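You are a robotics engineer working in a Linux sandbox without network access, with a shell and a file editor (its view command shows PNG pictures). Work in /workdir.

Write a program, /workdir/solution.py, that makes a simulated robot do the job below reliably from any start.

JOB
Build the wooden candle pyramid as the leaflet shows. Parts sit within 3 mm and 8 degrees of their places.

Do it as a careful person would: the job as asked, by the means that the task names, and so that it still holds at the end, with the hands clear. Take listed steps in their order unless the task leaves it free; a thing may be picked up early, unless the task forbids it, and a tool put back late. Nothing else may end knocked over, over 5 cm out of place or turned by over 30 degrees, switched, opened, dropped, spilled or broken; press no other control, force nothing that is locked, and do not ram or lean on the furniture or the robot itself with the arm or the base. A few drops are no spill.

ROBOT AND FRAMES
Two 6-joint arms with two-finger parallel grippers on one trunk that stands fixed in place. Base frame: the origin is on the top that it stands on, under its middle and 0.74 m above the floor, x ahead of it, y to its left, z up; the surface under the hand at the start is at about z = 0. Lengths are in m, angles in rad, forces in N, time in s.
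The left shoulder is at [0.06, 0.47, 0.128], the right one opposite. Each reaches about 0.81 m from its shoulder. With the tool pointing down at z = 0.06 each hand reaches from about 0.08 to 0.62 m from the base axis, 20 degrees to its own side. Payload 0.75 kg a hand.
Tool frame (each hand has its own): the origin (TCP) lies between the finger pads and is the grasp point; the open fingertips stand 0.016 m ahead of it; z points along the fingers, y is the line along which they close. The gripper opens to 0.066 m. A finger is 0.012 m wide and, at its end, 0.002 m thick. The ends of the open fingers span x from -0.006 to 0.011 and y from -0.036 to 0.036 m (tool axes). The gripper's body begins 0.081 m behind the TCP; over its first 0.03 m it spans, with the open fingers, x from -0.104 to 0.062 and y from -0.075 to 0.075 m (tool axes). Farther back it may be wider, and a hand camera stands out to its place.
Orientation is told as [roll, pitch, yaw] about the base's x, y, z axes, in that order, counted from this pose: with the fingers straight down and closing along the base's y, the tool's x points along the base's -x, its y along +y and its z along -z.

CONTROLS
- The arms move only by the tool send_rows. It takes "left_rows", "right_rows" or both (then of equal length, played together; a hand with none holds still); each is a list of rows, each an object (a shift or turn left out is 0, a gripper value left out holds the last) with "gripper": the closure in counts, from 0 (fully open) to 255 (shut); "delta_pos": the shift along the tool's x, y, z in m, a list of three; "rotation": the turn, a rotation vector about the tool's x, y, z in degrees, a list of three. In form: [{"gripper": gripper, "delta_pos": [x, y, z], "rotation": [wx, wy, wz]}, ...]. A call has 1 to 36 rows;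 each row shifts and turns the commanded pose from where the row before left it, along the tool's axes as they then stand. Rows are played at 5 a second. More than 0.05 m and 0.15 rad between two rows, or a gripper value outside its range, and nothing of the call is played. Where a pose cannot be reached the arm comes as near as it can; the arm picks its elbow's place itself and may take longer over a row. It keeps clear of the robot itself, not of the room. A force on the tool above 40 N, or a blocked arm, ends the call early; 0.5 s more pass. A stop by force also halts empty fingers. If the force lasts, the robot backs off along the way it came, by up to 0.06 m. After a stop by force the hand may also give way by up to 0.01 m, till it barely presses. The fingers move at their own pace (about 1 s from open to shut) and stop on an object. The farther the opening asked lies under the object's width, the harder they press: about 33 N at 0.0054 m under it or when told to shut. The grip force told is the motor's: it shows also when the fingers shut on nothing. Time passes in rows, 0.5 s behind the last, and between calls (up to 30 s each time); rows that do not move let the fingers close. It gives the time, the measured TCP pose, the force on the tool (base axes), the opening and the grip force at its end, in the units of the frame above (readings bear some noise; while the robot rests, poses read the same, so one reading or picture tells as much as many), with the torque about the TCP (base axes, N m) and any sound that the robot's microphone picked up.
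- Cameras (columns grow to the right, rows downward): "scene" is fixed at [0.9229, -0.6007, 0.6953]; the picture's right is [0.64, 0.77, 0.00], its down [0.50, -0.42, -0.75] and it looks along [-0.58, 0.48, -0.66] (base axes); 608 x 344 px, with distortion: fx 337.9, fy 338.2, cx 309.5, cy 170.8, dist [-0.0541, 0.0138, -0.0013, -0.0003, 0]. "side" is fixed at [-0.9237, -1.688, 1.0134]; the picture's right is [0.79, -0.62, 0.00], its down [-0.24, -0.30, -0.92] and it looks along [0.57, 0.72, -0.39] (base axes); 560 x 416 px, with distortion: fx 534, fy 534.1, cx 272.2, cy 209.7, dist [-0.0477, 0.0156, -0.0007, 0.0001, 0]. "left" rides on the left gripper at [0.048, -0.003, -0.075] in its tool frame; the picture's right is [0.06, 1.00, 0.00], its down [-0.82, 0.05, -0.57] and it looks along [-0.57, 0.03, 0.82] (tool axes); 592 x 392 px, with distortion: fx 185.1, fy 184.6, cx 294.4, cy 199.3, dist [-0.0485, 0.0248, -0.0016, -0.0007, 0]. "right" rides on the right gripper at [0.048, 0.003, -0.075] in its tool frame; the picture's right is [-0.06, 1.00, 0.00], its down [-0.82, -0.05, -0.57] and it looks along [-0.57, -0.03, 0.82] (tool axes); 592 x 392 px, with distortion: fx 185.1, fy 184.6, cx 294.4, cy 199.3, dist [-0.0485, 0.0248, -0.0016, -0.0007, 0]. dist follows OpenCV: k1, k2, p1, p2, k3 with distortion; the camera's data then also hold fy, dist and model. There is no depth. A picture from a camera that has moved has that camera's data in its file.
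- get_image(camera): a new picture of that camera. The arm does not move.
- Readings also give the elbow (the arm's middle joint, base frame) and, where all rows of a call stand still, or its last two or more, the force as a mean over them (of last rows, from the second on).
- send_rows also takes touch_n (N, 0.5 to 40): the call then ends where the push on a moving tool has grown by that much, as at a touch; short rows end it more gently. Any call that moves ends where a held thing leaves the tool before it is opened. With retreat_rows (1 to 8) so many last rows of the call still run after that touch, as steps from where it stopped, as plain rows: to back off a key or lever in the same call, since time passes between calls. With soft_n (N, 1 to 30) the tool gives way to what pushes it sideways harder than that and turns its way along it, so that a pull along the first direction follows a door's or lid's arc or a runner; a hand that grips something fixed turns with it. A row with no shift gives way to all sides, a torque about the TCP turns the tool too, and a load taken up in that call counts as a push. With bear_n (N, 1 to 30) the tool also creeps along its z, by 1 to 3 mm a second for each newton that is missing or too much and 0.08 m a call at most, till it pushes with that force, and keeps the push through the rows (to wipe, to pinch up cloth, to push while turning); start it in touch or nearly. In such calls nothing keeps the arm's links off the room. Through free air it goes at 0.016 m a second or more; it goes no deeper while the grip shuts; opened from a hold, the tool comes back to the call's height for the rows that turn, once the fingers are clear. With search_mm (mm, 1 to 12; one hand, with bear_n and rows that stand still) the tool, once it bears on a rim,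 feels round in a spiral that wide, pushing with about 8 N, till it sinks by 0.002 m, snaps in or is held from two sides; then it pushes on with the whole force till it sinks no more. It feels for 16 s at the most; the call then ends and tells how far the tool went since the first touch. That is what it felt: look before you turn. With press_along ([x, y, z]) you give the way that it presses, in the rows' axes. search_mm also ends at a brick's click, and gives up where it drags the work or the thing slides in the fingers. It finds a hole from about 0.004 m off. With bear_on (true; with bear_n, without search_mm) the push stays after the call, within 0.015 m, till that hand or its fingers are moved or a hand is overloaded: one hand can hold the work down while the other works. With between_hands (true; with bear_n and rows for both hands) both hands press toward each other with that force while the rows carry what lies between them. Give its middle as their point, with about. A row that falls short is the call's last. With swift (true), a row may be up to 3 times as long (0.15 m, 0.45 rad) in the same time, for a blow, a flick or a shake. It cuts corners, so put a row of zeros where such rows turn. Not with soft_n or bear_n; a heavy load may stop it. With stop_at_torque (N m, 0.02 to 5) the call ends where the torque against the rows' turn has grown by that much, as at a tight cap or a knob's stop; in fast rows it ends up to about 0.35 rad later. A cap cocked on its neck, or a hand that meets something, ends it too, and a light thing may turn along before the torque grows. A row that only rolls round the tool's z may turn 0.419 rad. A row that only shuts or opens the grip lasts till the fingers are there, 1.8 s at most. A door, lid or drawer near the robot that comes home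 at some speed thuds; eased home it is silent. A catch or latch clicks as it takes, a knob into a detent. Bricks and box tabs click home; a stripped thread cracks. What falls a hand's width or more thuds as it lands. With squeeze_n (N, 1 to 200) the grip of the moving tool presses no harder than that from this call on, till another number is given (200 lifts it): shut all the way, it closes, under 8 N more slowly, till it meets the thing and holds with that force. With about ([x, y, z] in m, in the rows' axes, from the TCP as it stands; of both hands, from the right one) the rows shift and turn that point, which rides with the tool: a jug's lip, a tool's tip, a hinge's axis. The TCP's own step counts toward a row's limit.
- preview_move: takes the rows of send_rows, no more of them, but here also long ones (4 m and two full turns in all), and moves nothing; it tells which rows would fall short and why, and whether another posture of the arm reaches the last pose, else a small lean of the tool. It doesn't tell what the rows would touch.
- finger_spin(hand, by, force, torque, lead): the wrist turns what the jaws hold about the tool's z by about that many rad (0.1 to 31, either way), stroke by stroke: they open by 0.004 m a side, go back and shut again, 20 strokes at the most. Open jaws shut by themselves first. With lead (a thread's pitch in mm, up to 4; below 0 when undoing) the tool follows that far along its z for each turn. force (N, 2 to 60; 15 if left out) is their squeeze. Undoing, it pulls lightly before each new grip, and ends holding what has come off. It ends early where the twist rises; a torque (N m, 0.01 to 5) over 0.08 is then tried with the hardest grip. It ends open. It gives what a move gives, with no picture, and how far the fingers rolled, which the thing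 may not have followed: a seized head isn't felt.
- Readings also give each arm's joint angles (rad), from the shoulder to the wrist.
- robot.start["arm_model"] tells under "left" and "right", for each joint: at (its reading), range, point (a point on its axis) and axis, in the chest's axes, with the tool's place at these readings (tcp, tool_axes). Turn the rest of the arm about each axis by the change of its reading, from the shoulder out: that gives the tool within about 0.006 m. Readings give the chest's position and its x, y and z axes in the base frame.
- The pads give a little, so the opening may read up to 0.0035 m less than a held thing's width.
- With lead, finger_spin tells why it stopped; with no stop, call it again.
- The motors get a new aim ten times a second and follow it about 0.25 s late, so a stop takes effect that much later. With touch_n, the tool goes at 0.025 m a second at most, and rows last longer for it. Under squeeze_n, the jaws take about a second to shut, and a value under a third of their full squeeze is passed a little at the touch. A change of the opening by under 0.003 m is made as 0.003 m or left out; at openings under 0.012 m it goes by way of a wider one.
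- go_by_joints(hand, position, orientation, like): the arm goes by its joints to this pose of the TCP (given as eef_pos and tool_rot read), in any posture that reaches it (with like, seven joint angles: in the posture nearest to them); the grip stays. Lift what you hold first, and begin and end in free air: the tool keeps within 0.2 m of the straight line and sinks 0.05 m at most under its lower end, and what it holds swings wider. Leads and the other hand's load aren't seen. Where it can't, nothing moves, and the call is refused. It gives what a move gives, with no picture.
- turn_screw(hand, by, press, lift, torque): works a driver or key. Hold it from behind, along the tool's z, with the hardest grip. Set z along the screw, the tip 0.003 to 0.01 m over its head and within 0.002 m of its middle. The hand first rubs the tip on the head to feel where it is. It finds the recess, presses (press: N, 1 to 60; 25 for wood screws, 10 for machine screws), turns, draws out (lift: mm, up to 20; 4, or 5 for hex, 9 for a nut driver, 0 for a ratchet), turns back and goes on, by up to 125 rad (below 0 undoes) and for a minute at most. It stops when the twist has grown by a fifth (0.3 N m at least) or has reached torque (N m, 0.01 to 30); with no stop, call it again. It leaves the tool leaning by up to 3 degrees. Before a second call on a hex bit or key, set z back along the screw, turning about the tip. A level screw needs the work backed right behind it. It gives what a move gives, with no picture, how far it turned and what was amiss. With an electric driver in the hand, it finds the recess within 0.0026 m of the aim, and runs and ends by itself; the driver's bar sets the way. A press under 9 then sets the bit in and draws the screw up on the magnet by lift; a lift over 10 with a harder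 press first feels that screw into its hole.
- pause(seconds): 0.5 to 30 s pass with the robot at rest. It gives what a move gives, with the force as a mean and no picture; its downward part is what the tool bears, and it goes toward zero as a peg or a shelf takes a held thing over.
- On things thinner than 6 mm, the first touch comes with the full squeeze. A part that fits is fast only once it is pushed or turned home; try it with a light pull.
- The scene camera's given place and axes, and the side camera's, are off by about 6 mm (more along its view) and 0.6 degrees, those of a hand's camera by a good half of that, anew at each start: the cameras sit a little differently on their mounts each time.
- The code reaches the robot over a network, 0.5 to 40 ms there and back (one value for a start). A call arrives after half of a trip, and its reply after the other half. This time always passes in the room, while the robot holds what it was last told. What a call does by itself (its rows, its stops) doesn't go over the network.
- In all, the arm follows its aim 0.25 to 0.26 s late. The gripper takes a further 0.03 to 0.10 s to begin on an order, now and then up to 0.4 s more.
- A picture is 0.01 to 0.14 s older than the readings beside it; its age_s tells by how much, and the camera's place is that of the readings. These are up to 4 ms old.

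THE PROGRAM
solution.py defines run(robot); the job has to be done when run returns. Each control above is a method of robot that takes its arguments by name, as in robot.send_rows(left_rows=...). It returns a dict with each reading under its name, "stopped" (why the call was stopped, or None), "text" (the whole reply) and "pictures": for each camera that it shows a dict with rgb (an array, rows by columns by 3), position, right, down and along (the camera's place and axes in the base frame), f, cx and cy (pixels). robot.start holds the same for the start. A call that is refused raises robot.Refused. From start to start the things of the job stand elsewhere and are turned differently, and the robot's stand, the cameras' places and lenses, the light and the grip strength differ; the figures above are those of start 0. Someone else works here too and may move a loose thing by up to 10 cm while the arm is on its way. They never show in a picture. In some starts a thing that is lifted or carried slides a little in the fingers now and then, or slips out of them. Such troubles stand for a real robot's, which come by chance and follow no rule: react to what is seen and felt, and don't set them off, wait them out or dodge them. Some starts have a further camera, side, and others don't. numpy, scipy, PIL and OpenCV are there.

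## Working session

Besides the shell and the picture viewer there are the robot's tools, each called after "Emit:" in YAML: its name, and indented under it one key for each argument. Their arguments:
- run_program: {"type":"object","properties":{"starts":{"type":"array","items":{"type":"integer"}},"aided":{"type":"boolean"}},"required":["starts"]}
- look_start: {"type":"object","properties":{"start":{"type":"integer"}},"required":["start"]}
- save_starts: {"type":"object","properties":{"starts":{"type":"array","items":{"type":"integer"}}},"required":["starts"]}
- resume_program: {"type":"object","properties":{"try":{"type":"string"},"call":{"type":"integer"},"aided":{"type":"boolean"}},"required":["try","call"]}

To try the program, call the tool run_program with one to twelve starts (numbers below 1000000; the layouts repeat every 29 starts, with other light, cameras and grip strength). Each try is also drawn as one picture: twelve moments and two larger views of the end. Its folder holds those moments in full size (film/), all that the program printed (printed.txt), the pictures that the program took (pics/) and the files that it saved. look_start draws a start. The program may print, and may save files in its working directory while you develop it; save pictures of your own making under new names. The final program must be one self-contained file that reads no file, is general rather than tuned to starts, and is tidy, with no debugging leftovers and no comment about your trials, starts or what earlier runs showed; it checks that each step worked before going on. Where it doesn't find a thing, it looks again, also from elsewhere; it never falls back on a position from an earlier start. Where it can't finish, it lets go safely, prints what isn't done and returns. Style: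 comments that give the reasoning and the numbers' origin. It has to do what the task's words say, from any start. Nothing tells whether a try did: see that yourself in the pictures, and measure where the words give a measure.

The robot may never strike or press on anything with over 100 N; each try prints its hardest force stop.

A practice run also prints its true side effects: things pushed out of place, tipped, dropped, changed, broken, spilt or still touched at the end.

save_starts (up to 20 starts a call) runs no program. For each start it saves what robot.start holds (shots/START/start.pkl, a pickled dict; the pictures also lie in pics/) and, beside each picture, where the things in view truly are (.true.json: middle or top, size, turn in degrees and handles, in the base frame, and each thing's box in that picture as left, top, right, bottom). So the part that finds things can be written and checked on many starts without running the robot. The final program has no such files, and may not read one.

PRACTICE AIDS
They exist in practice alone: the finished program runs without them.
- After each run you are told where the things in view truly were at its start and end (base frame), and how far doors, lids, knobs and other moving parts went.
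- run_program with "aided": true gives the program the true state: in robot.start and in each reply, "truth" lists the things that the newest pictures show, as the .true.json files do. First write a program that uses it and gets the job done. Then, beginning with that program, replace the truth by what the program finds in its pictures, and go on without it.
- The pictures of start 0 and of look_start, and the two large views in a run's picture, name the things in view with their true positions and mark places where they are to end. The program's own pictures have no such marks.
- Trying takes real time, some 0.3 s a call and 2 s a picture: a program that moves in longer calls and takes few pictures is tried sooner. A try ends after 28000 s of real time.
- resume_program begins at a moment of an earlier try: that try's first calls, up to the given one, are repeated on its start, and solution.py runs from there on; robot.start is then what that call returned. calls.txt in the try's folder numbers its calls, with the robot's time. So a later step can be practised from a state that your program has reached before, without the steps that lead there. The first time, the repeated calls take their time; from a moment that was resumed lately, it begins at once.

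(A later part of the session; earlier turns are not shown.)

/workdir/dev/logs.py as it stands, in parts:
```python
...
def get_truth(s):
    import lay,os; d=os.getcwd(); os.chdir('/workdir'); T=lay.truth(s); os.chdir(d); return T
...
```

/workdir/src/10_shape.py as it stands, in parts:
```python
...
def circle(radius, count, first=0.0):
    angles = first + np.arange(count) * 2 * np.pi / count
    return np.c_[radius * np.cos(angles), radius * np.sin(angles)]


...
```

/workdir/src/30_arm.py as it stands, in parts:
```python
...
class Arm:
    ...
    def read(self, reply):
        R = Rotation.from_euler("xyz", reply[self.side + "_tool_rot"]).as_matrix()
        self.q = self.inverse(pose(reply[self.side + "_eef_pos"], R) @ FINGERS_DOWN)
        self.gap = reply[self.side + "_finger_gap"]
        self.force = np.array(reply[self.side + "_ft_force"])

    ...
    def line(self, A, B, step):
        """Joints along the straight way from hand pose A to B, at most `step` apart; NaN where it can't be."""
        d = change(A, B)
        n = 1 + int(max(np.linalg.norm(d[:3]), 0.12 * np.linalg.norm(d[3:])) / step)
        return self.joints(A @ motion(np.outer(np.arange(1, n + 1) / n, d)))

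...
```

```bash
cd /workdir; cat src/20_vision.py src/45_calibrate.py src/46_find.py
```

```text
# ---------------------------------------------------------------------------- seeing

TABLE_COLOUR = np.array([110.0, 150.0, 122.0])  # pictures are balanced so that the green top has this colour
RANDOM = np.random.default_rng(0)


def cross_matrix(p):
    return np.cross(np.eye(3), p)


def spread(frame, mm, degrees):
    """Turns standard normal numbers into small motions of a body: with these deviations along and about the
    axes of `frame`, which is given in the body's axes."""
    R, p = frame[:3, :3], frame[:3, 3]
    sizes = np.r_[np.broadcast_to(mm, 3) * MM, np.broadcast_to(degrees, 3) * DEG]
    return np.block([[R, cross_matrix(p) @ R], [np.zeros((3, 3)), R]]) * sizes


def upright_spread(T, mm, degrees, about=(0, 0, 0)):
    """The same with the base frame's axes, for a body at T, turning about a point of the body."""
    return spread(pose(about, T[:3, :3].T), mm, degrees)


class View:
    """A picture from a hand's camera, with the camera's pose C and what stood in its way."""

    def __init__(self, arm, picture, bodies, other):
        self.arm, self.q, self.bodies, self.mate = arm, arm.q, bodies, None
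        self.f, self.c = np.array([picture["f"], picture["fy"]]), np.array([picture["cx"], picture["cy"]])
        self.lens = np.array(picture["dist"], float)
        rgb = np.asarray(picture["rgb"], np.float32)
        self.size = np.array(rgb.shape[1::-1])
        some = rgb[:220:4, ::4].reshape(-1, 3)  # the fingers fill the rest
        green = some[(some[:, 1] > 1.06 * some[:, 0]) & (some[:, 1] > some[:, 2]) & (some[:, 1] > 45)]
        if len(green) > 600:
            arm.gain = TABLE_COLOUR / np.median(green, 0)
        self.image = rgb * arm.gain.astype(np.float32)
        self.fields = {}
        self.C = self.expected = arm.camera(arm.q)
        # A calibrated arm's error at the work, 0.12 m before the camera.
        self.spread = spread(shift(z=0.12), 0.6, 0.2)
        self.other_hand = other.hand()
        self.near_screens = [(shape, inv(arm.eye) @ shift(y=s * arm.gap / 2)) for s, shape in FINGERS]
        self.far_screens = [(shape, shift(y=s * other.gap / 2)) for s, shape in FINGERS] + [(PALM, np.eye(4))]

    @property
    def hand(self):
        return self.C @ inv(self.arm.eye)

    def seen(self, body):
        """The body's pose in the camera's frame."""
        if body.holder is self.arm:
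            return inv(self.arm.eye) @ body.grip
        if body.holder:
            return inv(self.C) @ (self.mate.hand if self.mate else self.other_hand) @ body.grip
        return inv(self.C) @ body.T

    def project(self, P):
        x, y = (P[..., i] / np.maximum(P[..., 2], 1e-4) for i in (0, 1))
        k1, k2, p1, p2, _ = self.lens
        r2 = np.minimum(x * x + y * y, 4)
        radial = 1 + r2 * (k1 + r2 * k2)
        return np.stack([x * radial + 2 * p1 * x * y + p2 * (r2 + 2 * x * x),
                         y * radial + p1 * (r2 + 2 * y * y) + 2 * p2 * x * y], -1) * self.f + self.c

    def covers(self, P, uv):
        """Within the picture, less its far corners, where the lens model no longer holds."""
        return (P[:, 2] > 0.02) & (np.hypot(P[:, 0], P[:, 1]) < 1.35 * P[:, 2]) & ((uv > 4) & (uv < self.size - 5)).all(1)

    def unhidden(self, P, bodies):
        other = inv(self.C) @ (self.mate.hand if self.mate else self.other_hand)
        screens = [(b.shape, self.seen(b)) for b in bodies] + [(shape, other @ T) for shape, T in self.far_screens]
        free = np.ones(len(P), bool)
        for shape, T in self.near_screens + screens:
            T = inv(T)
            free[free] = ~shape.hides(T[:3, 3], apply(T, P[free]))
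        return free

    def edges(self, bodies, screens=None):
        """For each body the edge points that should show: body point, pixel, normal in the picture (outward
        on outlines), whether it is an outline, and a weight."""
        parts = []
        for k, body in enumerate(bodies):
            T = self.seen(body)
            points, tangents, outward, outline = body.shape.edges(inv(T)[:3, 3])
            parts.append(np.c_[points, apply(T, points), tangents @ T[:3, :3].T, outward @ T[:3, :3].T, outline, np.full(len(points), k)])
        rows = np.vstack(parts)
        rows = rows[self.covers(rows[:, 3:6], self.project(rows[:, 3:6]))]
        screens = self.bodies if screens is None else screens
        rows = rows[self.unhidden(rows[:, 3:6], list(bodies) + [b for b in screens if b not in bodies])]
        P = rows[:, 3:6]
        uv = self.project(P)
        along = self.project(P + Shape.STEP * MM * rows[:, 6:9]) - uv
        normal = unit(along[:, ::-1] * [-1, 1])
        normal *= np.where(((self.project(P + 1e-4 * rows[:, 9:12]) - uv) * normal).sum(1) < 0, -1, 1)[:, None]
        weight = np.minimum(np.linalg.norm(along, axis=1) / 3, 1)  # points closer than 3 px tell the same
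        i, j = cKDTree(uv).query_pairs(3.6, output_type="ndarray").T
        across = np.abs(((uv[j] - uv[i]) * normal[i]).sum(1))
        blurred = (across > 0.7) & (across < 2.6) & (np.abs((normal[i] * normal[j]).sum(1)) > 0.8)
        weight[np.union1d(i[blurred], j[blurred])] *= 0.2  # edges this close run together in the picture
        return [(rows[m, :3], uv[m], normal[m], rows[m, 12] > 0, weight[m]) for m in rows[:, 13] == np.arange(len(bodies))[:, None]]

    def sample(self, image, uv, how=cv2.INTER_LINEAR):
        uv = uv.astype(np.float32)
        return cv2.remap(image, uv[..., 0], uv[..., 1], how, borderMode=cv2.BORDER_REPLICATE)

    def steps(self, uv, normal, reach):
        """The four strongest colour steps across each edge point: their offsets (px) and strengths."""
        offsets = np.arange(-reach - 1.5, reach + 1.51, 0.5)
        line = uv[:, None] + offsets[:, None] * normal[:, None]
        profile = sum(self.sample(self.image, line + k * normal[:, None, ::-1] * [-1, 1], cv2.INTER_CUBIC) for k in (-1, 0, 1)) / 3
        slope = np.sqrt(((profile[:, 2:] - profile[:, :-2]) ** 2).mean(2))
        a, b, c = slope[:, :-2], slope[:, 1:-1], slope[:, 2:]
        strength = np.where((b > a) & (b >= c), b, 0)
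        at = offsets[2:-2] + 0.25 * (a - c) / np.minimum(a - 2 * b + c, -1e-6)
        order = np.argsort(-strength, axis=1)[:, :4]
        return np.take_along_axis(at, order, 1), np.take_along_axis(strength, order, 1)

    def field(self, colour, blur):
        """Per pixel: the edges' doubled direction (which averages out in clutter) and the likeness to a colour."""
        if "edges" not in self.fields:
            smooth = cv2.GaussianBlur(self.image, (0, 0), 0.9)
            gx, gy = cv2.Sobel(smooth, -1, 1, 0) / 8, cv2.Sobel(smooth, -1, 0, 1) / 8
            xx, xy, yy = (gx * gx).sum(2), (gx * gy).sum(2), (gy * gy).sum(2)
            self.fields["edges"] = np.dstack([xx - yy, 2 * xy]) / (xx + yy + 120)[..., None]
        if (colour, blur) not in self.fields:
            edges = cv2.GaussianBlur(self.fields["edges"], (0, 0), blur) * np.float32(np.hypot(1, blur / 1.5))
            self.fields[colour, blur] = np.dstack([edges, cv2.GaussianBlur(self.likeness(colour), (0, 0), blur)])
        return self.fields[colour, blur]

    def likeness(self, colour):
        return likeness(colour, cv2.GaussianBlur(self.image, (0, 0), 0.7))

    def open_to(self, bodies):
        """Per pixel: 1 where neither a hand nor one of these bodies stands in the picture."""
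        mask = np.ones(self.size[::-1], np.float32)
        other = inv(self.C) @ self.other_hand
        for shape, T in (self.near_screens + [(shape, other @ T) for shape, T in self.far_screens]
                         + [(b.shape, self.seen(b)) for b in bodies]):
            for piece in shape.pieces:
                P = apply(T, piece)
                P = P[(P[:, 2] > 0.005) & (np.hypot(P[:, 0], P[:, 1]) < 2.5 * P[:, 2])]
                if len(P) > 2:
                    cv2.fillConvexPoly(mask, cv2.convexHull(np.round(self.project(P)).astype(np.int32)), 0)
        return cv2.erode(mask, np.ones((3, 3)))


def above(x, limit, width):
    return np.clip(0.5 + 0.5 * (x - limit) / width, 0, 1)


def likeness(colour, image):
    """How well each pixel suits a colour, 0 to 1. The limits lie between the clusters of the parts' pixels,
    in log ratios of the channels, which shadows hardly change."""
    r, g, b = np.log(np.moveaxis(image, -1, 0) + 12)
    warm, yellow, light = r - g, g - b, (r + g + b) / 3
    wood = above(warm, -0.17, 0.05) * above(-warm, -0.42, 0.08) * above(-yellow, -0.75, 0.1) * above(light, 4.15, 0.2)
    return {"black": lambda: above(-g, -4.2, 0.25),
            "green": lambda: above(yellow - warm, 0.72, 0.12) * above(-warm, 0.3, 0.1),
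            "red": lambda: above(warm - 0.5 * yellow, 0.24, 0.1),
            "yellow": lambda: above(yellow - warm, 0.54, 0.1) * above(warm, -0.14, 0.06) * above(yellow, 0.5, 0.1),
            "white": lambda: wood * above(-yellow, -0.25, 0.05) * above(-warm, -0.04, 0.05) * above(light, 4.6, 0.2),
            "pale": lambda: wood * above(yellow - 2 * warm, 0.2, 0.09) * above(yellow, 0.15, 0.05),
            "brown": lambda: wood * above(2 * warm - yellow, -0.14, 0.09),
            "wood": lambda: wood * above(yellow + warm, 0.14, 0.06)}[colour]()


def search(views, body, motions, starts=None, count=700):
    """Random search for a body about its pose, or about each of several, with normal numbers put through
    `motions`. It narrows in from a blurred picture to a sharp one and returns the best score."""
    results = []
    for start in [body.own] if starts is None else starts:
        body.own = start
        sights, size = [], 1.0
        for view in views:
            (points, uv, normal, outline, weight), = view.edges([body])
            if len(points) > 5:
                some = RANDOM.choice(len(points), min(len(points), 110), replace=False, p=weight / weight.sum())
                T = view.seen(body)
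                sights.append((view, T, points[some], normal[some], outline[some], weight.sum() ** 0.5))
                moved = view.project(apply(T @ motion(RANDOM.normal(size=(20, 6)) @ motions.T), points[some]))
                size = max(size, np.median(np.abs(moved - uv[some])) * 1.5)
        best, scale, top = np.zeros((1, 6)), 1.0, -1.0
        while sights and scale * size > 0.45:
            blur = 5.0 if scale * size > 12 else 2.5 if scale * size > 4 else 1.0
            n = count if scale == 1 else count // 3
            tries = np.vstack([best, best[RANDOM.integers(len(best), size=n)] + scale * RANDOM.normal(size=(n, 6))])
            moves, score = motion(tries @ motions.T), -0.004 * (tries ** 2).sum(1)
            for view, T, points, normal, outline, share in sights:
                uv, field = view.project(apply(T @ moves, points)), view.field(COLOURS[body.kind], blur)
                value = view.sample(field, uv)
                value = (value[..., 0] * (normal[:, 0] ** 2 - normal[:, 1] ** 2) + value[..., 1] * 2 * normal[:, 0] * normal[:, 1]).mean(1)
                if outline.any():
                    across = normal[outline] * (1 + blur)
                    inner, outer = (view.sample(field, uv[:, outline] + s * across)[..., 2].mean(1) for s in (-1, 1))
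                    value += 0.6 * inner - 0.3 * outer
                score += value * share / sum(s[-1] for s in sights)
            order = np.argsort(-score)
            best, top, scale = tries[order[:6]], score[order[0]], scale * 0.4
        results.append((top, start @ motion(motions @ best[0])))
    results.sort(key=lambda r: -r[0])
    body.own = results[0][1]
    return results


def fit(views, free, stages=((5, 2.0), (3, 1.2), (3, 0.9))):
    """Fit bodies and cameras to the edges in the pictures.

    free maps each body to its spread about its present pose, or to (pose, spread). Each stage gives how far
    edges are sought and their scale in px. Returns for each body the share of its edges that were found and
    their number; view.firmness tells how well each camera is pinned down."""
    bodies = list(free)
    priors = [p if isinstance(p, tuple) else (b.own, p) for b, p in free.items()] + [(v.expected, v.spread) for v in views]
    slot = {item: np.arange(6 * k, 6 * k + 6) for k, item in enumerate(bodies + list(views))}
    weights = [np.linalg.inv(S @ S.T) for _, S in priors]
    for reach, scale in stages:
        matches = [(view, body, points, uv, normal, weight, *view.steps(uv, normal, reach))
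                   for view in views for body, (points, uv, normal, _, weight) in zip(bodies, view.edges(bodies)) if len(points) > 2]
        for _ in range(3):
            A, b = np.zeros((6 * len(slot), 6 * len(slot))), np.zeros(6 * len(slot))
            found = {body: np.zeros(2) for body in bodies}
            for view in views:
                view.firmness = np.zeros((6, 6))
            for view, body, points, uv, normal, weight, offsets, strength in matches:
                T = view.seen(body)
                P = apply(T, points)
                miss = offsets - ((view.project(P) - uv) * normal).sum(1)[:, None]
                trust = strength ** 2 / (strength ** 2 + 100) / (1 + (miss / scale) ** 2) ** 2
                pick = np.arange(len(P)), (trust * strength ** 0.3).argmax(1)
                miss, trust = miss[pick], trust[pick] * weight
                found[body] += trust.sum(), weight.sum()
                g = normal * view.f / P[:, 2:]
                g = np.c_[g, -(g * P[:, :2]).sum(1) / P[:, 2]]  # px of miss per m in the camera's frame

                def lever(frame):
                    g_there = g @ frame[:3, :3]
                    return np.c_[g_there, np.cross(apply(inv(frame), P), g_there)]

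                columns = {body: lever(T)}
                if body.holder is not view.arm:
                    columns[view] = -lever(np.eye(4))
                    view.firmness += columns[view].T @ (columns[view] * trust[:, None]) / scale ** 2
                    if body.holder and view.mate in slot:
                        columns[view.mate] = lever(inv(view.C) @ view.mate.C)
                J, at = np.hstack(list(columns.values())), np.concatenate([slot[item] for item in columns])
                A[np.ix_(at, at)] += J.T @ (J * trust[:, None]) / scale ** 2
                b[at] += J.T @ (trust * miss) / scale ** 2
            now = [body.own for body in bodies] + [view.C for view in views]
            for at, T, (T0, _), W in zip(slot.values(), now, priors, weights):
                A[np.ix_(at, at)] += W
                b[at] -= W @ change(T0, T)
            moves = motion(np.linalg.solve(A, b).reshape(-1, 6))
            for body, move in zip(bodies, moves):
                body.own = body.own @ move
            for view, move in zip(views, moves[len(bodies):]):
                view.C = view.C @ move
    return {body: (hit / max(total, 1), total) for body, (hit, total) in found.items()}


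# ---------------------------------------------------------------------------- calibration

def find_fingers(view):
    """Place a camera on its hand from the open fingers in its picture."""
    arm, tips = view.arm, Body("tips", None)
    tips.holder, tips.grip = arm, np.eye(4)
    view.near_screens = []
    loose = spread(arm.eye, 4, 0.4)  # the task's error of a hand's camera
    search([view], tips, loose)
    fit([view], {tips: (np.eye(4), loose)})
    arm.eye = inv(tips.grip) @ arm.eye
    arm.calibrate(arm.errors)


class Calibration:
    """Learns both arms' errors from pictures of the base, whose place on the table is learnt with them."""

    # Deviations of an arm's errors, set to give the 2 to 6 degrees and some millimetres that the task tells.
    ARM = np.r_[[0.03] * 6, [0.005] * 3, [0.005] * 3, [0.002] * 3, [0.002] * 3]

    def __init__(self, arms, base):
        self.arms, self.base, self.origin = arms, base, base.T
        self.sizes = np.r_[self.ARM, self.ARM, 0.05, 0.05, 0.5]
        self.x, self.cover = np.zeros(len(self.sizes)), np.eye(len(self.sizes))
        self.sights = []

    def adopt(self, x):
        errors = x * self.sizes
        for k, arm in enumerate(self.arms):
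            arm.calibrate(errors[18 * k:18 * k + 18])
        self.base.T = self.origin @ shift(*errors[36:38]) @ turn(2, errors[38])

    def slopes(self, measure):
        """A measure's value and its slopes by each unknown."""
        values = []
        for nudge in np.vstack([1e-4 * np.eye(len(self.x)), 0 * self.x]):
            self.adopt(self.x + nudge)
            values.append(measure())
        return values[-1], (np.array(values[:-1]) - values[-1]).T / 1e-4

    def misses(self):
        blocks = []
        for arm in self.arms:
            mine = [s for s in self.sights if s[0].arm is arm]
            if mine:
                views, seen, root = zip(*mine)
                miss = change(self.base.T @ np.array(seen), arm.camera(np.array([v.q for v in views])))
                blocks.append(np.einsum("kij,kj->ki", np.array(root), miss))
        return np.vstack(blocks).ravel()

    def solve(self):
        for _ in range(3):
            miss, J = self.slopes(self.misses)
            trust = np.repeat(1 / (1 + (miss.reshape(-1, 6) ** 2).mean(1) / 4), 6)  # a false fit must not drag the rest
            self.cover = np.linalg.inv(J.T @ (J * trust[:, None]) + np.eye(len(self.x)))
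            self.x = self.x - self.cover @ (J.T @ (trust * miss) + self.x)
        self.adopt(self.x)

    def add(self, view):
        """Find the base in this view, within what is still unknown, and learn from it."""
        arm, probe = view.arm, Body("base", self.base.T)
        view.C = arm.camera(view.q)
        _, J = self.slopes(lambda: change(probe.T, view.C @ inv(arm.camera(view.q)) @ self.base.T))
        doubt = np.linalg.cholesky(J @ self.cover @ J.T + np.diag([1e-6] * 3 + [3e-5] * 3))
        turned = np.linalg.norm(doubt[5]) > 0.2
        search([view], probe, doubt * ([[1]] * 5 + [[0.3 if turned else 1]]),
               [probe.T @ turn(2, k * 15 * DEG) for k in (range(-4, 4) if turned else (0, 0))])
        view.C = view.expected = self.base.T @ inv(probe.T) @ view.C
        usual, view.spread = view.spread, spread(shift(z=0.25), 10, 4)
        share, count = fit([view], {self.base: spread(np.eye(4), 0.001, 0.001)})[self.base]
        view.spread = usual
        if share < 0.35 or count < 80:
            return False
        # Edge errors run alike along an outline, and the arm's model itself is good to 0.3 mm and 1.5 mrad.
        doubt = np.linalg.inv(view.firmness / 3 + np.eye(6)) + np.diag([0.3 * MM] * 3 + [0.0012] * 3) ** 2
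        self.sights.append((view, inv(self.base.T) @ view.C, np.linalg.cholesky(np.linalg.inv(doubt)).T))
        self.solve()
        return True
# ---------------------------------------------------------------------------- finding things

class Map:
    """Pictures laid over one another as seen from above, on a grid over a region (x0, x1, y0, y1)."""

    CELL = 2.5 * MM

    def __init__(self, views, region):
        self.views, self.corner = views, np.array(region[::2])
        self.x, self.y = np.meshgrid(np.arange(*region[:2], self.CELL), np.arange(*region[2:], self.CELL), indexing="ij")
        self.sights = {}

    def lay(self, images, masks, z):
        """The mean of the images at height z, near and steep sights counting most."""
        if z not in self.sights:
            self.sights[z] = []
            for view in self.views:
                P = apply(inv(view.C), np.c_[self.x.ravel(), self.y.ravel(), np.full(self.x.size, z)])
                far = np.linalg.norm(P, axis=1)
                cells = np.flatnonzero((far < 0.55) & (P[:, 2] > 0.55 * far))
                uv = view.project(P[cells])
                good = view.covers(P[cells], uv)
                u, v = np.round(uv[good]).astype(np.int32).T
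                self.sights[z].append((cells[good].astype(np.int32), v * view.size[0] + u,
                                       (abs(view.C[2, 3] - z) ** 3 / far[cells[good]] ** 6).astype(np.float32)))
        total, weights = np.zeros(self.x.size, np.float32), np.full(self.x.size, 1.0, np.float32)
        for (cells, pixels, weight), image, mask in zip(self.sights[z], images, masks):
            weight = weight * mask.ravel()[pixels]
            total[cells] += weight * image.ravel()[pixels]
            weights[cells] += weight
        return (total / weights).reshape(self.x.shape)
```

```bash
cd /workdir; cat src/30_arm.py src/40_space.py; cat dev/x6.py dev/logs.py dev/load.py dev/rec.py dev/simrobot.py dev/dbg.py
```

```text
# ---------------------------------------------------------------------------- arms

# Link lengths and joint ranges from robot.start["arm_model"]; the ranges keep a margin, and the
# wrist stays bent one way, so that each pose has a single posture.
UPPER, FORE, HAND = np.array([0.05955, 0.0, 0.3]), 0.3, 0.1997
LOWEST = np.array([-3.0, -1.7, 0.45, -2.6, 0.22, -2.95])
HIGHEST = np.array([3.0, 1.15, 2.95, 2.6, 2.1, 2.95])
FINGERS_DOWN = np.diag([-1.0, 1.0, -1.0, 1.0])  # the tool at roll = pitch = yaw = 0
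# The hand cameras on their mounts as the task tells them (shift, rotation vector).
MOUNTS = {"left": motion([0.048, -0.0029, -0.0747, -0.4901, -0.4620, 1.4593]),
          "right": motion([0.048, 0.0029, -0.0747, -0.4688, -0.4981, 1.5739])}


class Arm:
    """One arm: its kinematics, what is known of their errors, and its motion.

    Joint vectors q are always in terms of the readings. hand(q) is where the fingers then truly are."""

    def __init__(self, robot, side):
        self.robot, self.side = robot, side
        self.sign = 1.0 if side == "left" else -1.0
        self.shoulder = np.array([0.06, 0.47 * self.sign, 0.128])
        self.eye = MOUNTS[side]     # the camera in the fingers' frame
        self.local = np.eye(4)      # what the last look showed of the error that remains at this place
        self.held = None
        self.gain = np.ones(3)      # colour balance of its camera
        self.trim = np.zeros(6)
        self.calibrate(np.zeros(18))
        self.read(robot.start)
        self.aim = self.q

    def frames(self, q):
        """Elbow, wrist and tool poses of the ideal arm."""
        elbow = pose(self.shoulder) @ turn(2, q[..., 0]) @ turn(1, q[..., 1]) @ pose(UPPER) @ turn(1, q[..., 2])
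        wrist = elbow @ shift(z=FORE) @ turn(2, q[..., 3]) @ turn(1, q[..., 4])
        return elbow, wrist, wrist @ turn(2, q[..., 5]) @ shift(z=HAND)

    def tool(self, q):
        return self.frames(q)[2]

    def inverse(self, T):
        """Joints of the ideal arm for tool poses; NaN out of reach."""
        w = T[..., :3, 3] - HAND * T[..., :3, 2] - self.shoulder
        out, upper, rake = np.hypot(w[..., 0], w[..., 1]), np.linalg.norm(UPPER), np.arctan2(UPPER[0], UPPER[2])
        c = (out ** 2 + w[..., 2] ** 2 - upper ** 2 - FORE ** 2) / (2 * upper * FORE)
        bend = np.arccos(np.where(np.abs(c) <= 1, c, np.nan))
        q0 = np.arctan2(w[..., 1], w[..., 0])
        q1 = np.arctan2(out, w[..., 2]) - np.arctan2(FORE * np.sin(bend), upper + FORE * c) - rake
        M = turn(1, -q1 - bend - rake) @ turn(2, -q0) @ T
        return np.stack([q0, q1, bend + rake, np.arctan2(M[..., 1, 2], M[..., 0, 2]),
                         np.arccos(np.clip(M[..., 2, 2], -1, 1)), np.arctan2(M[..., 2, 1], -M[..., 2, 0])], -1)

    def calibrate(self, errors):
        """errors: the joints' zeros, the seat of the arm's foot and the seat of the camera (6 each)."""
        self.errors, self.zeros = errors, errors[:6]
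        self.foot = pose(self.shoulder) @ motion(errors[6:12]) @ pose(-self.shoulder)
        self.mount = self.eye @ motion(errors[12:])

    def camera(self, q):
        return self.foot @ self.tool(q + self.zeros) @ self.mount

    def hand(self, q=None):
        return self.local @ self.camera(self.q if q is None else q) @ inv(self.eye)

    def joints(self, H):
        """Readings at which the fingers are at the poses H; NaN where the arm can't get there."""
        q = self.inverse(inv(self.local @ self.foot) @ H @ (self.eye @ inv(self.mount))) - self.zeros
        return np.where(((q > LOWEST) & (q < HIGHEST)).all(-1, keepdims=True), q, np.nan)

    def read(self, reply):
        R = Rotation.from_euler("xyz", reply[self.side + "_tool_rot"]).as_matrix()
        self.q = self.inverse(pose(reply[self.side + "_eef_pos"], R) @ FINGERS_DOWN)
        self.gap = reply[self.side + "_finger_gap"]
        self.force = np.array(reply[self.side + "_ft_force"])

    def order(self, q, way):
        """What to command so that the joints come to q, moving in the directions `way` (-1 to 1 each).

        Each joint sags under its load and sticks within a band of friction. Both were measured by stepping
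        to and fro at many postures: in mrad, with the shoulder's load in N m from the links' weights."""
        elbow, wrist, tool = (np.einsum("...i,...i", T[..., :2, 3] - self.shoulder[:2], turn(2, q[..., 0])[..., :2, 0])
                              for T in self.frames(q))
        load = (7.6 * elbow + 8.5 * wrist + 4.0 * tool)[..., None]
        shoulder = np.eye(6)[1]
        sag = np.array([0, 1.5, 6.8, 0, 1.5, 0]) + 3.2 * load * shoulder
        band = np.array([2.3, 8.2, 7.2, 2.6, 3.6, 3.0]) + 1.6 * np.abs(load) * shoulder
        return q + (band * way - sag) * 1e-3 + self.trim

    def sync(self):
        """Make the robot's commanded pose a known one, the one that holds the arm where it is."""
        self.trim = np.zeros(6)
        self.aim = self.order(self.q, 0)
        T = self.tool(self.aim) @ FINGERS_DOWN
        self.read(self.robot.go_by_joints(hand=self.side, position=T[:3, 3].tolist(),
                                          orientation=Rotation.from_matrix(T[:3, :3]).as_euler("xyz").tolist()))

    def solids(self):
        """The arm as an obstacle: shapes with their poses."""
        elbow, wrist, _ = (self.foot @ T for T in self.frames(self.q + self.zeros))
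        upper = elbow @ turn(1, np.arctan2(UPPER[0], UPPER[2]) - self.q[2] - self.zeros[2]) @ shift(z=-FORE)
        H = self.hand()
        return [(LINK, upper), (LINK, elbow), (PALM, H)] + [(shape, H @ shift(y=s * self.gap / 2)) for s, shape in FINGERS]

    def send(self, aims, grip=None, **options):
        """Play joint aims as rows. False if the robot cut them short."""
        for first in range(0, len(aims), 36):
            part = aims[first:first + 36]
            T = self.tool(np.vstack([self.aim, part]))
            rows = [{"delta_pos": d[:3].tolist(), "rotation": (d[3:] / DEG).tolist()} for d in change(T[:-1], T[1:])]
            if grip is not None:
                rows[0]["gripper"] = grip
            reply = self.robot.send_rows(**{self.side + "_rows": rows}, **options)
            self.read(reply)
            self.aim = part[-1]
            if reply["stopped"] or "out of reach" in reply["text"] or "would meet" in reply["text"]:
                self.sync()
                return False
        return True



    def follow(self, path, **options):
        """Move through these joints, one row each, and come to rest at the last."""
        steps = np.diff(np.vstack([self.q, path]), axis=0)
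        way = np.clip((steps + np.vstack([steps[1:], steps[-1:]])) / 0.003, -1, 1)
        aims = self.order(np.asarray(path), way)
        return self.send(np.vstack([aims, aims[-1], self.order(path[-1], 0.5 * way[-1])]), **options)

    def swing(self, stops, **options):
        """Go from one joint vector to the next, at up to 0.035 m and 0.12 rad a row, easing into each."""
        path, here = [], self.q
        for q in stops:
            T = self.tool(np.linspace(here, q, 13))
            steps = change(T[:-1], T[1:])
            rows = 12 * max(np.linalg.norm(steps[:, :3], axis=1).max() / 0.035, np.linalg.norm(steps[:, 3:], axis=1).max() / 0.12)
            pace = np.r_[0.5, np.ones(int(rows)), 0.6, 0.3, 0.1]
            path += list(here + np.outer(np.cumsum(pace) / pace.sum(), q - here))
            here = q
        self.trim = np.zeros(6)
        return self.follow(path, **options)

    def line(self, A, B, step):
        """Joints along the straight way from hand pose A to B, at most `step` apart; NaN where it can't be."""
        d = change(A, B)
        n = 1 + int(max(np.linalg.norm(d[:3]), 0.12 * np.linalg.norm(d[3:])) / step)
        return self.joints(A @ motion(np.outer(np.arange(1, n + 1) / n, d)))

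    def glide(self, H, step=8 * MM, **options):
        path = self.line(self.hand(), H, step)
        if np.isnan(path).any():
            raise Trouble(f"the {self.side} arm can't reach")
        return self.follow(path, **options)

    def settle(self, H, within=0.5 * MM, step=8 * MM):
        """Glide to H, then take up what friction leaves of the way."""
        self.glide(H, step)
        for _ in range(3):
            if np.linalg.norm(self.hand()[:3, 3] - H[:3, 3]) < within:
                break
            q = self.joints(H)
            self.trim = np.clip(self.trim + 0.4 * (q - self.q), -0.006, 0.006)
            self.follow([q])

    def grip(self, gap, rows=3, **options):
        """Open or shut the fingers where the arm stands; 0.262 mm a count."""
        self.send(np.tile(self.aim, (rows, 1)), grip=counts(gap), **options)


def counts(gap):
    return int(np.clip(round((0.066 - gap) / 0.000261), 0, 255)) if gap > 0 else 255
# ---------------------------------------------------------------------------- keeping clear

def spheres():
    """Spheres (centre, radius) on one finger and on the rest of the hand, finest at the fingertip."""
    finger = FINGERS[1][1].surface
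    tip = finger[:, 2] > -12 * MM
    fine, coarse, palm = thinned(finger[tip], 4.5 * MM), thinned(finger[~tip], 13 * MM), thinned(PALM.surface, 26 * MM)
    return (np.vstack([np.c_[fine, np.zeros(len(fine))], np.c_[coarse, np.full(len(coarse), 2 * MM)]]),
            np.c_[palm, np.full(len(palm), 6 * MM)])


FINGER_SPHERES, PALM_SPHERES = spheres()
FIXTURES = [(FOOT, shift(0.06, 0.47)), (FOOT, shift(0.06, -0.47)), (MAST, shift(-0.04) @ turn(1, -0.15))]
AMPLE = 30 * MM  # clearances are not told apart beyond this


def hand_spheres(gap):
    finger = FINGER_SPHERES + [0, gap / 2, 0, 0]
    return np.vstack([finger, finger * [1, -1, 1, 1], PALM_SPHERES])


def least_distance(points, radii, solids, table=True):
    """For each set of spheres (first axis), how near it comes to the solids or the table."""
    best = np.minimum((points[..., 2] - radii).min(1), AMPLE) if table else np.full(len(points), AMPLE)
    low, high = points.min(1) - radii.max() - AMPLE, points.max(1) + radii.max() + AMPLE
    for shape, T in solids:
        box = apply(T, shape.corners)
        sets = np.flatnonzero(((low < box.max(0)) & (high > box.min(0))).all(1) & (best > 0))
        if len(sets):
            P = apply(inv(T), points[sets].reshape(-1, 3)).reshape(len(sets), -1, 3)
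            beyond = np.maximum(shape.corners[0] - P, P - shape.corners[-1]).max(2) - radii
            i, j = np.nonzero(beyond < best[sets, None])
            np.minimum.at(best, sets[i], np.maximum(shape.distance(P[i, j]), beyond[i, j] + radii[j]) - radii[j])
    return best


class Space:
    """The two arms among the things on the table."""

    def __init__(self, robot):
        self.robot = robot
        self.arms = [Arm(robot, "left"), Arm(robot, "right")]
        self.bodies = []
        self.unseen = []  # solids that stand for whatever has not been looked at yet

    def other(self, arm):
        return self.arms[arm is self.arms[0]]

    def solids(self, arm, skip=()):
        """What is in the arm's way; skip may name bodies and the other arm."""
        other = self.other(arm)
        return (FIXTURES + self.unseen + ([] if other in skip else other.solids())
                + [(b.shape, b.place) for b in self.bodies if b.holder is not arm and b not in skip and b.holder not in skip])

    def clearance(self, arm, Q, gap=None, skip=(), load=True):
        """How near the arm, at each of the joint vectors Q, comes to anything; with load, what it holds counts."""
        shape = hand_spheres(arm.gap if gap is None else gap)
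        if load and arm.held:
            skin = apply(arm.held.grip, thinned(arm.held.shape.skin, 7 * MM))
            shape = np.vstack([shape, np.c_[skin, np.zeros(len(skin))]])
        elbow, wrist, _ = (T[:, None, :3, 3] for T in arm.frames(Q + arm.zeros))
        share = np.linspace(0, 1, 9)[:, None]
        links = np.hstack([elbow + share * (wrist - elbow), elbow + share[1:4] * (arm.shoulder - elbow)])
        return least_distance(np.hstack([apply(arm.hand(Q), shape[:, :3]), links]),
                              np.r_[shape[:, 3], np.full(links.shape[1], 0.04)], self.solids(arm, skip))

    def route(self, arm, goal, gap=None, margin=15 * MM):
        """Joint stops from where the arm is to the goal, or None. The margin allows for the arm's lag; it
        shrinks toward ends that lie closer to something themselves."""
        start = arm.q
        ends = arm.hand(np.array([start, goal]))[:, :3, 3]
        room = 0.7 * self.clearance(arm, np.array([start, goal]), gap) - 0.5 * MM

        def length(a, b):
            T = arm.tool(np.linspace(a, b, 5))
            steps = change(T[:-1], T[1:])
            return np.linalg.norm(steps[:, :3], axis=1).sum() + 0.12 * np.linalg.norm(steps[:, 3:], axis=1).sum()

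        def free(a, b):
            Q = np.linspace(a, b, 2 + int(length(a, b) / 0.012))
            away = np.linalg.norm(arm.hand(Q)[:, None, :3, 3] - ends, axis=2)
            need = np.minimum((room + 0.2 * away).min(1), margin)
            return all((self.clearance(arm, Q[k::4], gap) > need[k::4]).all() for k in (2, 0, 1, 3) if len(Q[k::4]))

        def exits(q):
            """The joints themselves and those reached from them by rising or drawing back, nearest first."""
            H, found = arm.hand(q), [q]
            for far in (0.05, 0.1, 0.16, 0.24):
                inward = unit((arm.shoulder - H[:3, 3]) * [1, 1, 0])
                ways = np.array([UP, -H[:3, 2], unit(UP + inward), inward, *unit(UP + RANDOM.normal(size=(2, 3)))])
                found += [p for p in arm.joints(pose(far * ways) @ H) if np.isfinite(p).all() and free(q, p)]
            return found

        if free(start, goal):
            return [goal]
        outs, ins = exits(start), exits(goal)
        pairs = sorted(((a, b) for a in outs for b in ins), key=lambda p: length(start, p[0]) + length(*p) + length(p[1], goal))
        ways = [[a, b] for a, b in pairs[1:25]]
        for a, b in pairs[:60:2]:  # by way of a folded posture, high above everything
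            middle = (a + b) / 2
            middle[1:3] = RANDOM.uniform([-0.9, 0.9], [-0.1, 1.7])
            ways.append([a, middle, b])
        for way in ways + [[a, np.r_[a[0], -0.8, 1.4, a[3:]], np.r_[b[0], -0.8, 1.4, b[3:]], b] for a, b in pairs[::5]]:
            if all(free(a, b) for a, b in zip(way, way[1:])):
                return [q for q in way if q is not start and q is not goal] + [goal]
        return None

    def travel(self, arm, goal, gap=None):
        """Go to these joints, opening or closing empty fingers to `gap` on the way. False if no way is free."""
        stops = self.route(arm, goal, None if gap is None else max(gap, arm.gap))
        if stops is None:
            return False
        if not arm.swing(stops, grip=None if gap is None else counts(gap)):
            raise Trouble(f"the {arm.side} arm was stopped on its way")
        return True

    def look(self, arm):
        picture = self.robot.get_image(camera=arm.side)["pictures"][arm.side]
        return View(arm, picture, self.bodies, self.other(arm))

def survey_poses(arm):
    for out, tilt, z, headings in ((0.42, 22, 0.23, (-65, -35, -5, 22)), (0.24, 2, 0.23, (10, -30, -70, -105))):
        for h in headings:
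            yield pose(arm.shoulder * [1, 1, 0]) @ turn(2, arm.sign * h * DEG) @ shift(out, 0, z) @ turn(1, -tilt * DEG) @ FINGERS_DOWN

def run(robot):
    robot = Rec(robot); S = Space(robot); tags = {}
    S.unseen = [(Shape(hulls=[prism(rectangle(-200, 800, -800, 800), 0, 160), [(x, y, z) for y in (-400, 400) for x, z in ((480, 0), (800, 0), (610, 270), (800, 270))]]), np.eye(4))]
    b = [t for t in robot.truth if 'base' in t['name']]
    centre = np.array(b[0]['centre']) if b else np.array([0.29, 0, 0.02])
    try:
        for arm in S.arms: arm.sync()
        for arm in S.arms[::1]:
            q = arm.joints(list(survey_poses(arm))[5]); print(S.travel(arm, q), end=' ')
        for arm in S.arms:
            for H in list(survey_poses(arm))[::-1][:4][::1] + list(survey_poses(arm))[:4][::-1]:
                q = arm.joints(H)
                if np.isfinite(q).all() and S.clearance(arm, q[None])[0] > 0.01 and S.travel(arm, q):
                    S.look(arm); tags[robot.n] = 'survey'
                else: print('skip', H[:3, 3].round(2), end=' ')
            rng = np.random.default_rng(0); n = 3000
            az = rng.uniform(-np.pi, np.pi, n); el = rng.uniform(35, 88, n) * DEG; d = rng.uniform(0.22, 0.34, n)
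            C = pose(centre) @ turn(2, az) @ turn(1, np.pi / 2 + el) @ turn(2, rng.normal(np.pi / 2, 0.5, n)) @ shift(z=-d) @ turn(0, -rng.uniform(0.1, 0.4, n))
            Q = arm.joints(C @ inv(arm.eye)); Q = Q[np.isfinite(Q).all(1)]
            Q = Q[(Q[:, 4] > 0.4) & (np.abs(Q[:, 5]) < 2.2) & (np.abs(Q[:, 3]) < 1.6)][:400]
            Q = Q[S.clearance(arm, Q) > 0.012]; print(len(Q), end=' ')
            chosen = [Q[0]]
            while len(chosen) < 9:
                chosen.append(Q[np.min([np.linalg.norm((Q - c) * [2, 2, 2, 1, 1, 0.7], axis=1) for c in chosen], 0).argmax()])
            while chosen:
                q = chosen.pop(int(np.argmin([np.abs(c - arm.q).max() for c in chosen])))
                if S.travel(arm, q): S.look(arm); tags[robot.n] = 'cal'
                else: print('noroute', end=' ')
            S.travel(arm, arm.joints(list(survey_poses(arm))[5]))
    except Exception:
        traceback.print_exc()
    print('real', round(time.time() - robot.t0), 'cpu', round(time.process_time()), 'calls', robot.n)
    robot.save(tags=tags)
exec(open('/workdir/dev/load.py').read())
sys.path.insert(0,'/workdir')
def Zp(x,y,z,deg): return shift(x,y,z)@turn(2,deg*DEG)
def truth_bodies(T):
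    B=[]; pil=[t for t in T if 'pillar' in t['name']]; can=[t for t in T if 'candle' in t['name']]
    for t in T:
        n=t['name'].split()[-1]; x,y,z=t['centre']; a=t['yaw']
        if n=='base': B.append(Body(n,Zp(x,y,0,a+90)))
        elif n=='turntable': B.append(Body(n,Zp(x,y,0,a-90)))
        elif n=='yoke': B.append(Body(n,Zp(x,y,0,a+90)@shift(-0.0157)))
        elif n=='hub': B.append(Body(n,Zp(x,y,0,a)))
        elif n in('pillar','candle'): B.append(Body(n,Zp(x,y,0.008,0)))
        elif n!='vane': B.append(Body(n,Zp(x,y,0,0)))
    if len(pil+can)==6:
        c=np.mean([t['centre'] for t in pil+can],0); B.append(Body('rack',Zp(c[0],c[1],0,pil[0]['yaw']+90)))
    return B
def load_run(run):
    L=pickle.load(open(f'/workdir/runs/{run}/log.pkl','rb')); S=Space(Fake(L['start'])); V=[]
    for arm in S.arms: find_fingers(View(arm,L['start']['pictures'][arm.side],[],S.other(arm)))
    files=iter(sorted((f for f in glob.glob(f'/workdir/runs/{run}/pics/*.png') if '/000_' not in f),key=lambda f:int(f.split('/')[-1].split('_')[0])))
    for e in L['log']:
        if e['name']=='get_image':
            (c,p),=e['rep']['pictures'].items(); p=dict(p,rgb=cv2.imread(next(files))[:,:,::-1])
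            arm=S.arms[c=='right']; v=View(arm,p,S.bodies,S.other(arm)); v.tag=L.get('tags',{}).get(e['n']); v.n=e['n']; V.append(v)
        else:
            for arm in S.arms: arm.read(e['rep'])
    return S,V,L
def get_truth(s):
    import lay,os; d=os.getcwd(); os.chdir('/workdir'); T=lay.truth(s); os.chdir(d); return T
def calibrated(s,run='011'):
    S,V,L=load_run(f'{run}_start{s}'); err,eyes,Tb,T0=pickle.load(open(f'/workdir/dev/cal{s}.pkl','rb'))
    for a,e,y in zip(S.arms,err,eyes): a.eye=y; a.calibrate(e)
    B=truth_bodies(get_truth(s)); D=Tb@inv(T0)
    for b in B: b.T=D@b.T
    for v in V: v.C=v.expected=v.arm.camera(v.q)
    return S,V,B,D
import glob,pickle,time,sys
for _f in sorted(glob.glob('/workdir/src/*.py')): exec(compile(open(_f).read(),_f,'exec'))
exec(open('/workdir/dev/dbg.py').read())
np.set_printoptions(precision=2,suppress=True,linewidth=200)
class Fake:
    def __init__(s,start): s.start=start
def shot(s): return Fake(pickle.load(open(f'/workdir/shots/{s}/start.pkl','rb')))


# ---- dev overlay: recorder
import pickle, time, traceback
class Rec:
    def __init__(s, robot):
        s.r = robot; s.start = robot.start; s.Refused = robot.Refused; s.log = []; s.n = 0; s.truth = robot.start.get('truth'); s.t0 = time.time()
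    def __getattr__(s, name):
        def call(**kw):
            s.n += 1
            rep = getattr(s.r, name)(**kw)
            if rep.get('truth'): s.truth = rep['truth']
            if name != 'get_image': s.last = rep
            if rep.get('stopped'): print(s.n, 'STOPPED', rep['stopped'])
            s.log.append(dict(n=s.n, name=name, rep={k: ({c: {a: b for a, b in p.items() if a != 'rgb'} for c, p in v.items()} if k == 'pictures' else v) for k, v in rep.items()}))
            return rep
        return call
    def save(s, **extra):
        pickle.dump(dict(start=s.start, log=s.log, **extra), open('log.pkl', 'wb'))
# kinematic stand-in for dry runs: no pictures
class Sim:
    class Refused(Exception): pass
    def __init__(s,n):
        s.start=dict(shot(n).start); sys.path.insert(0,'/workdir'); import lay,os; os.chdir('/workdir'); s.start['truth']=lay.truth(n); os.chdir('/tmp')
        s.T={sd:pose(s.start[sd+'_eef_pos'],Rotation.from_euler('xyz',s.start[sd+'_tool_rot']).as_matrix())@FINGERS_DOWN for sd in('left','right')}; s.gap=dict(left=.066,right=.066); s.rows=0
    def rep(s):
        r=dict(stopped=None,text='',clock=s.rows*.2)
        for sd,T in s.T.items():
            r.update({sd+'_eef_pos':T[:3,3].tolist(),sd+'_tool_rot':Rotation.from_matrix((T@FINGERS_DOWN)[:3,:3]).as_euler('xyz').tolist(),sd+'_finger_gap':s.gap[sd],sd+'_ft_force':[0,0,0]})
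        return r
    def go_by_joints(s,hand,position,orientation):
        s.T[hand]=pose(position,Rotation.from_euler('xyz',orientation).as_matrix())@FINGERS_DOWN; return s.rep()
    def send_rows(s,**kw):
        for sd in s.T:
            for r in kw.get(sd+'_rows',[]):
                assert np.linalg.norm(r['delta_pos'])<0.05 and np.linalg.norm(r['rotation'])*DEG<0.15,r
                s.T[sd]=s.T[sd]@motion(np.r_[r['delta_pos'],np.array(r['rotation'])*DEG]); s.rows+=1
                if 'gripper' in r: s.gap[sd]=max(0,.066-r['gripper']*.000261)
        return s.rep()
    def get_image(s,camera): return dict(pictures={camera:s.start['pictures'][camera]},stopped=None,text='')
def draw(view,bodies=None,z=2,crop=(146,40,446,260),text=''):
    im=cv2.resize(np.clip(view.image,0,255).astype(np.uint8)[:,:,::-1],None,fx=z,fy=z,interpolation=cv2.INTER_CUBIC)
    bodies=list(view.bodies if bodies is None else bodies)
    if bodies:
        for e in view.edges(bodies):
            for u in e[1]: cv2.circle(im,tuple(np.round(((u+.5)*z-.5)*4).astype(int)),3 if z<3 else 4,(255,0,0),-1,cv2.LINE_AA,2)
    if crop: im=im[int(crop[1]*z):int(crop[3]*z),int(crop[0]*z):int(crop[2]*z)]
    im=im[::-1,::-1].copy(); cv2.putText(im,str(text),(4,16),0,0.5,(0,0,0),3); cv2.putText(im,str(text),(4,16),0,0.5,(255,255,255),1); return im
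def tile(ims,nc=3,name='/workdir/v/a.png'):
    ims=list(ims); h=max(i.shape[0] for i in ims); w=max(i.shape[1] for i in ims)
    ims=[np.pad(i,((0,h-i.shape[0]),(0,w-i.shape[1]),(0,0))) for i in ims]
    while len(ims)%nc: ims.append(ims[0]*0)
    cv2.imwrite(name,np.vstack([np.hstack(ims[i:i+nc]) for i in range(0,len(ims),nc)]))
```

```bash
cd /workdir; cat lay.py; cat > /tmp/e1.py <<'E'
exec(open('/workdir/dev/logs.py').read())
im=np.full((900,1500,3),255,np.uint8)
def px(x,y): return int(750-y*1000),int(750-x*1000)
for g in np.arange(-0.7,0.71,0.1):
    cv2.line(im,px(-0.1,g),px(0.75,g),(220,220,220)); cv2.putText(im,'%.1f'%g,px(-0.12,g),0,0.4,(0,0,0))
for g in np.arange(-0.1,0.71,0.1):
    cv2.line(im,px(g,-0.7),px(g,0.7),(220,220,220)); cv2.putText(im,'%.1f'%g,px(g,0.74),0,0.4,(0,0,0))
col=dict(base=(0,80,160),turntable=(0,160,200),tree=(0,160,0),snowman=(120,120,120),bell=(0,200,220),pillar=(200,120,0),candle=(0,0,255),yoke=(120,0,200),hub=(0,0,100),vane=(255,0,0))
for s in range(29):
    for t in get_truth(s):
        n=t['name'].split()[-1]; cv2.putText(im,n[:2],px(*t['centre'][:2]),0,0.45,col.get(n,(0,0,0)),1)
for y in(.47,-.47): cv2.circle(im,px(.06,y),105,(0,0,0))
cv2.imwrite('/workdir/v/a.png',im)
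E
python3 /tmp/e1.py
```

```text
import json,glob,sys
def truth(s):
    T={}
    for f in glob.glob(f'shots/{s}/pics/*.true.json'):
        for t in json.load(open(f))['things']:
            T[(t['name'],tuple(t['centre']))]=t
    return sorted(T.values(),key=lambda t:t['name'])
if __name__=='__main__':
  for s in range(0,31):
    print('--',s, end=' ')
    for t in truth(s):
        n=t['name'].split()[-1][:4]
        print(f"{n}({t['centre'][0]*1000:.0f},{t['centre'][1]*1000:.0f}" + (f",z{t['centre'][2]*1000:.0f},y{t['yaw']:.0f},t{t['tilt']}" if n=='vane' else f",y{t['yaw']:.0f}" if n in('base','turn','yoke','star') else '')+')',end=' ') if n not in('cand',) else None
    print()
```

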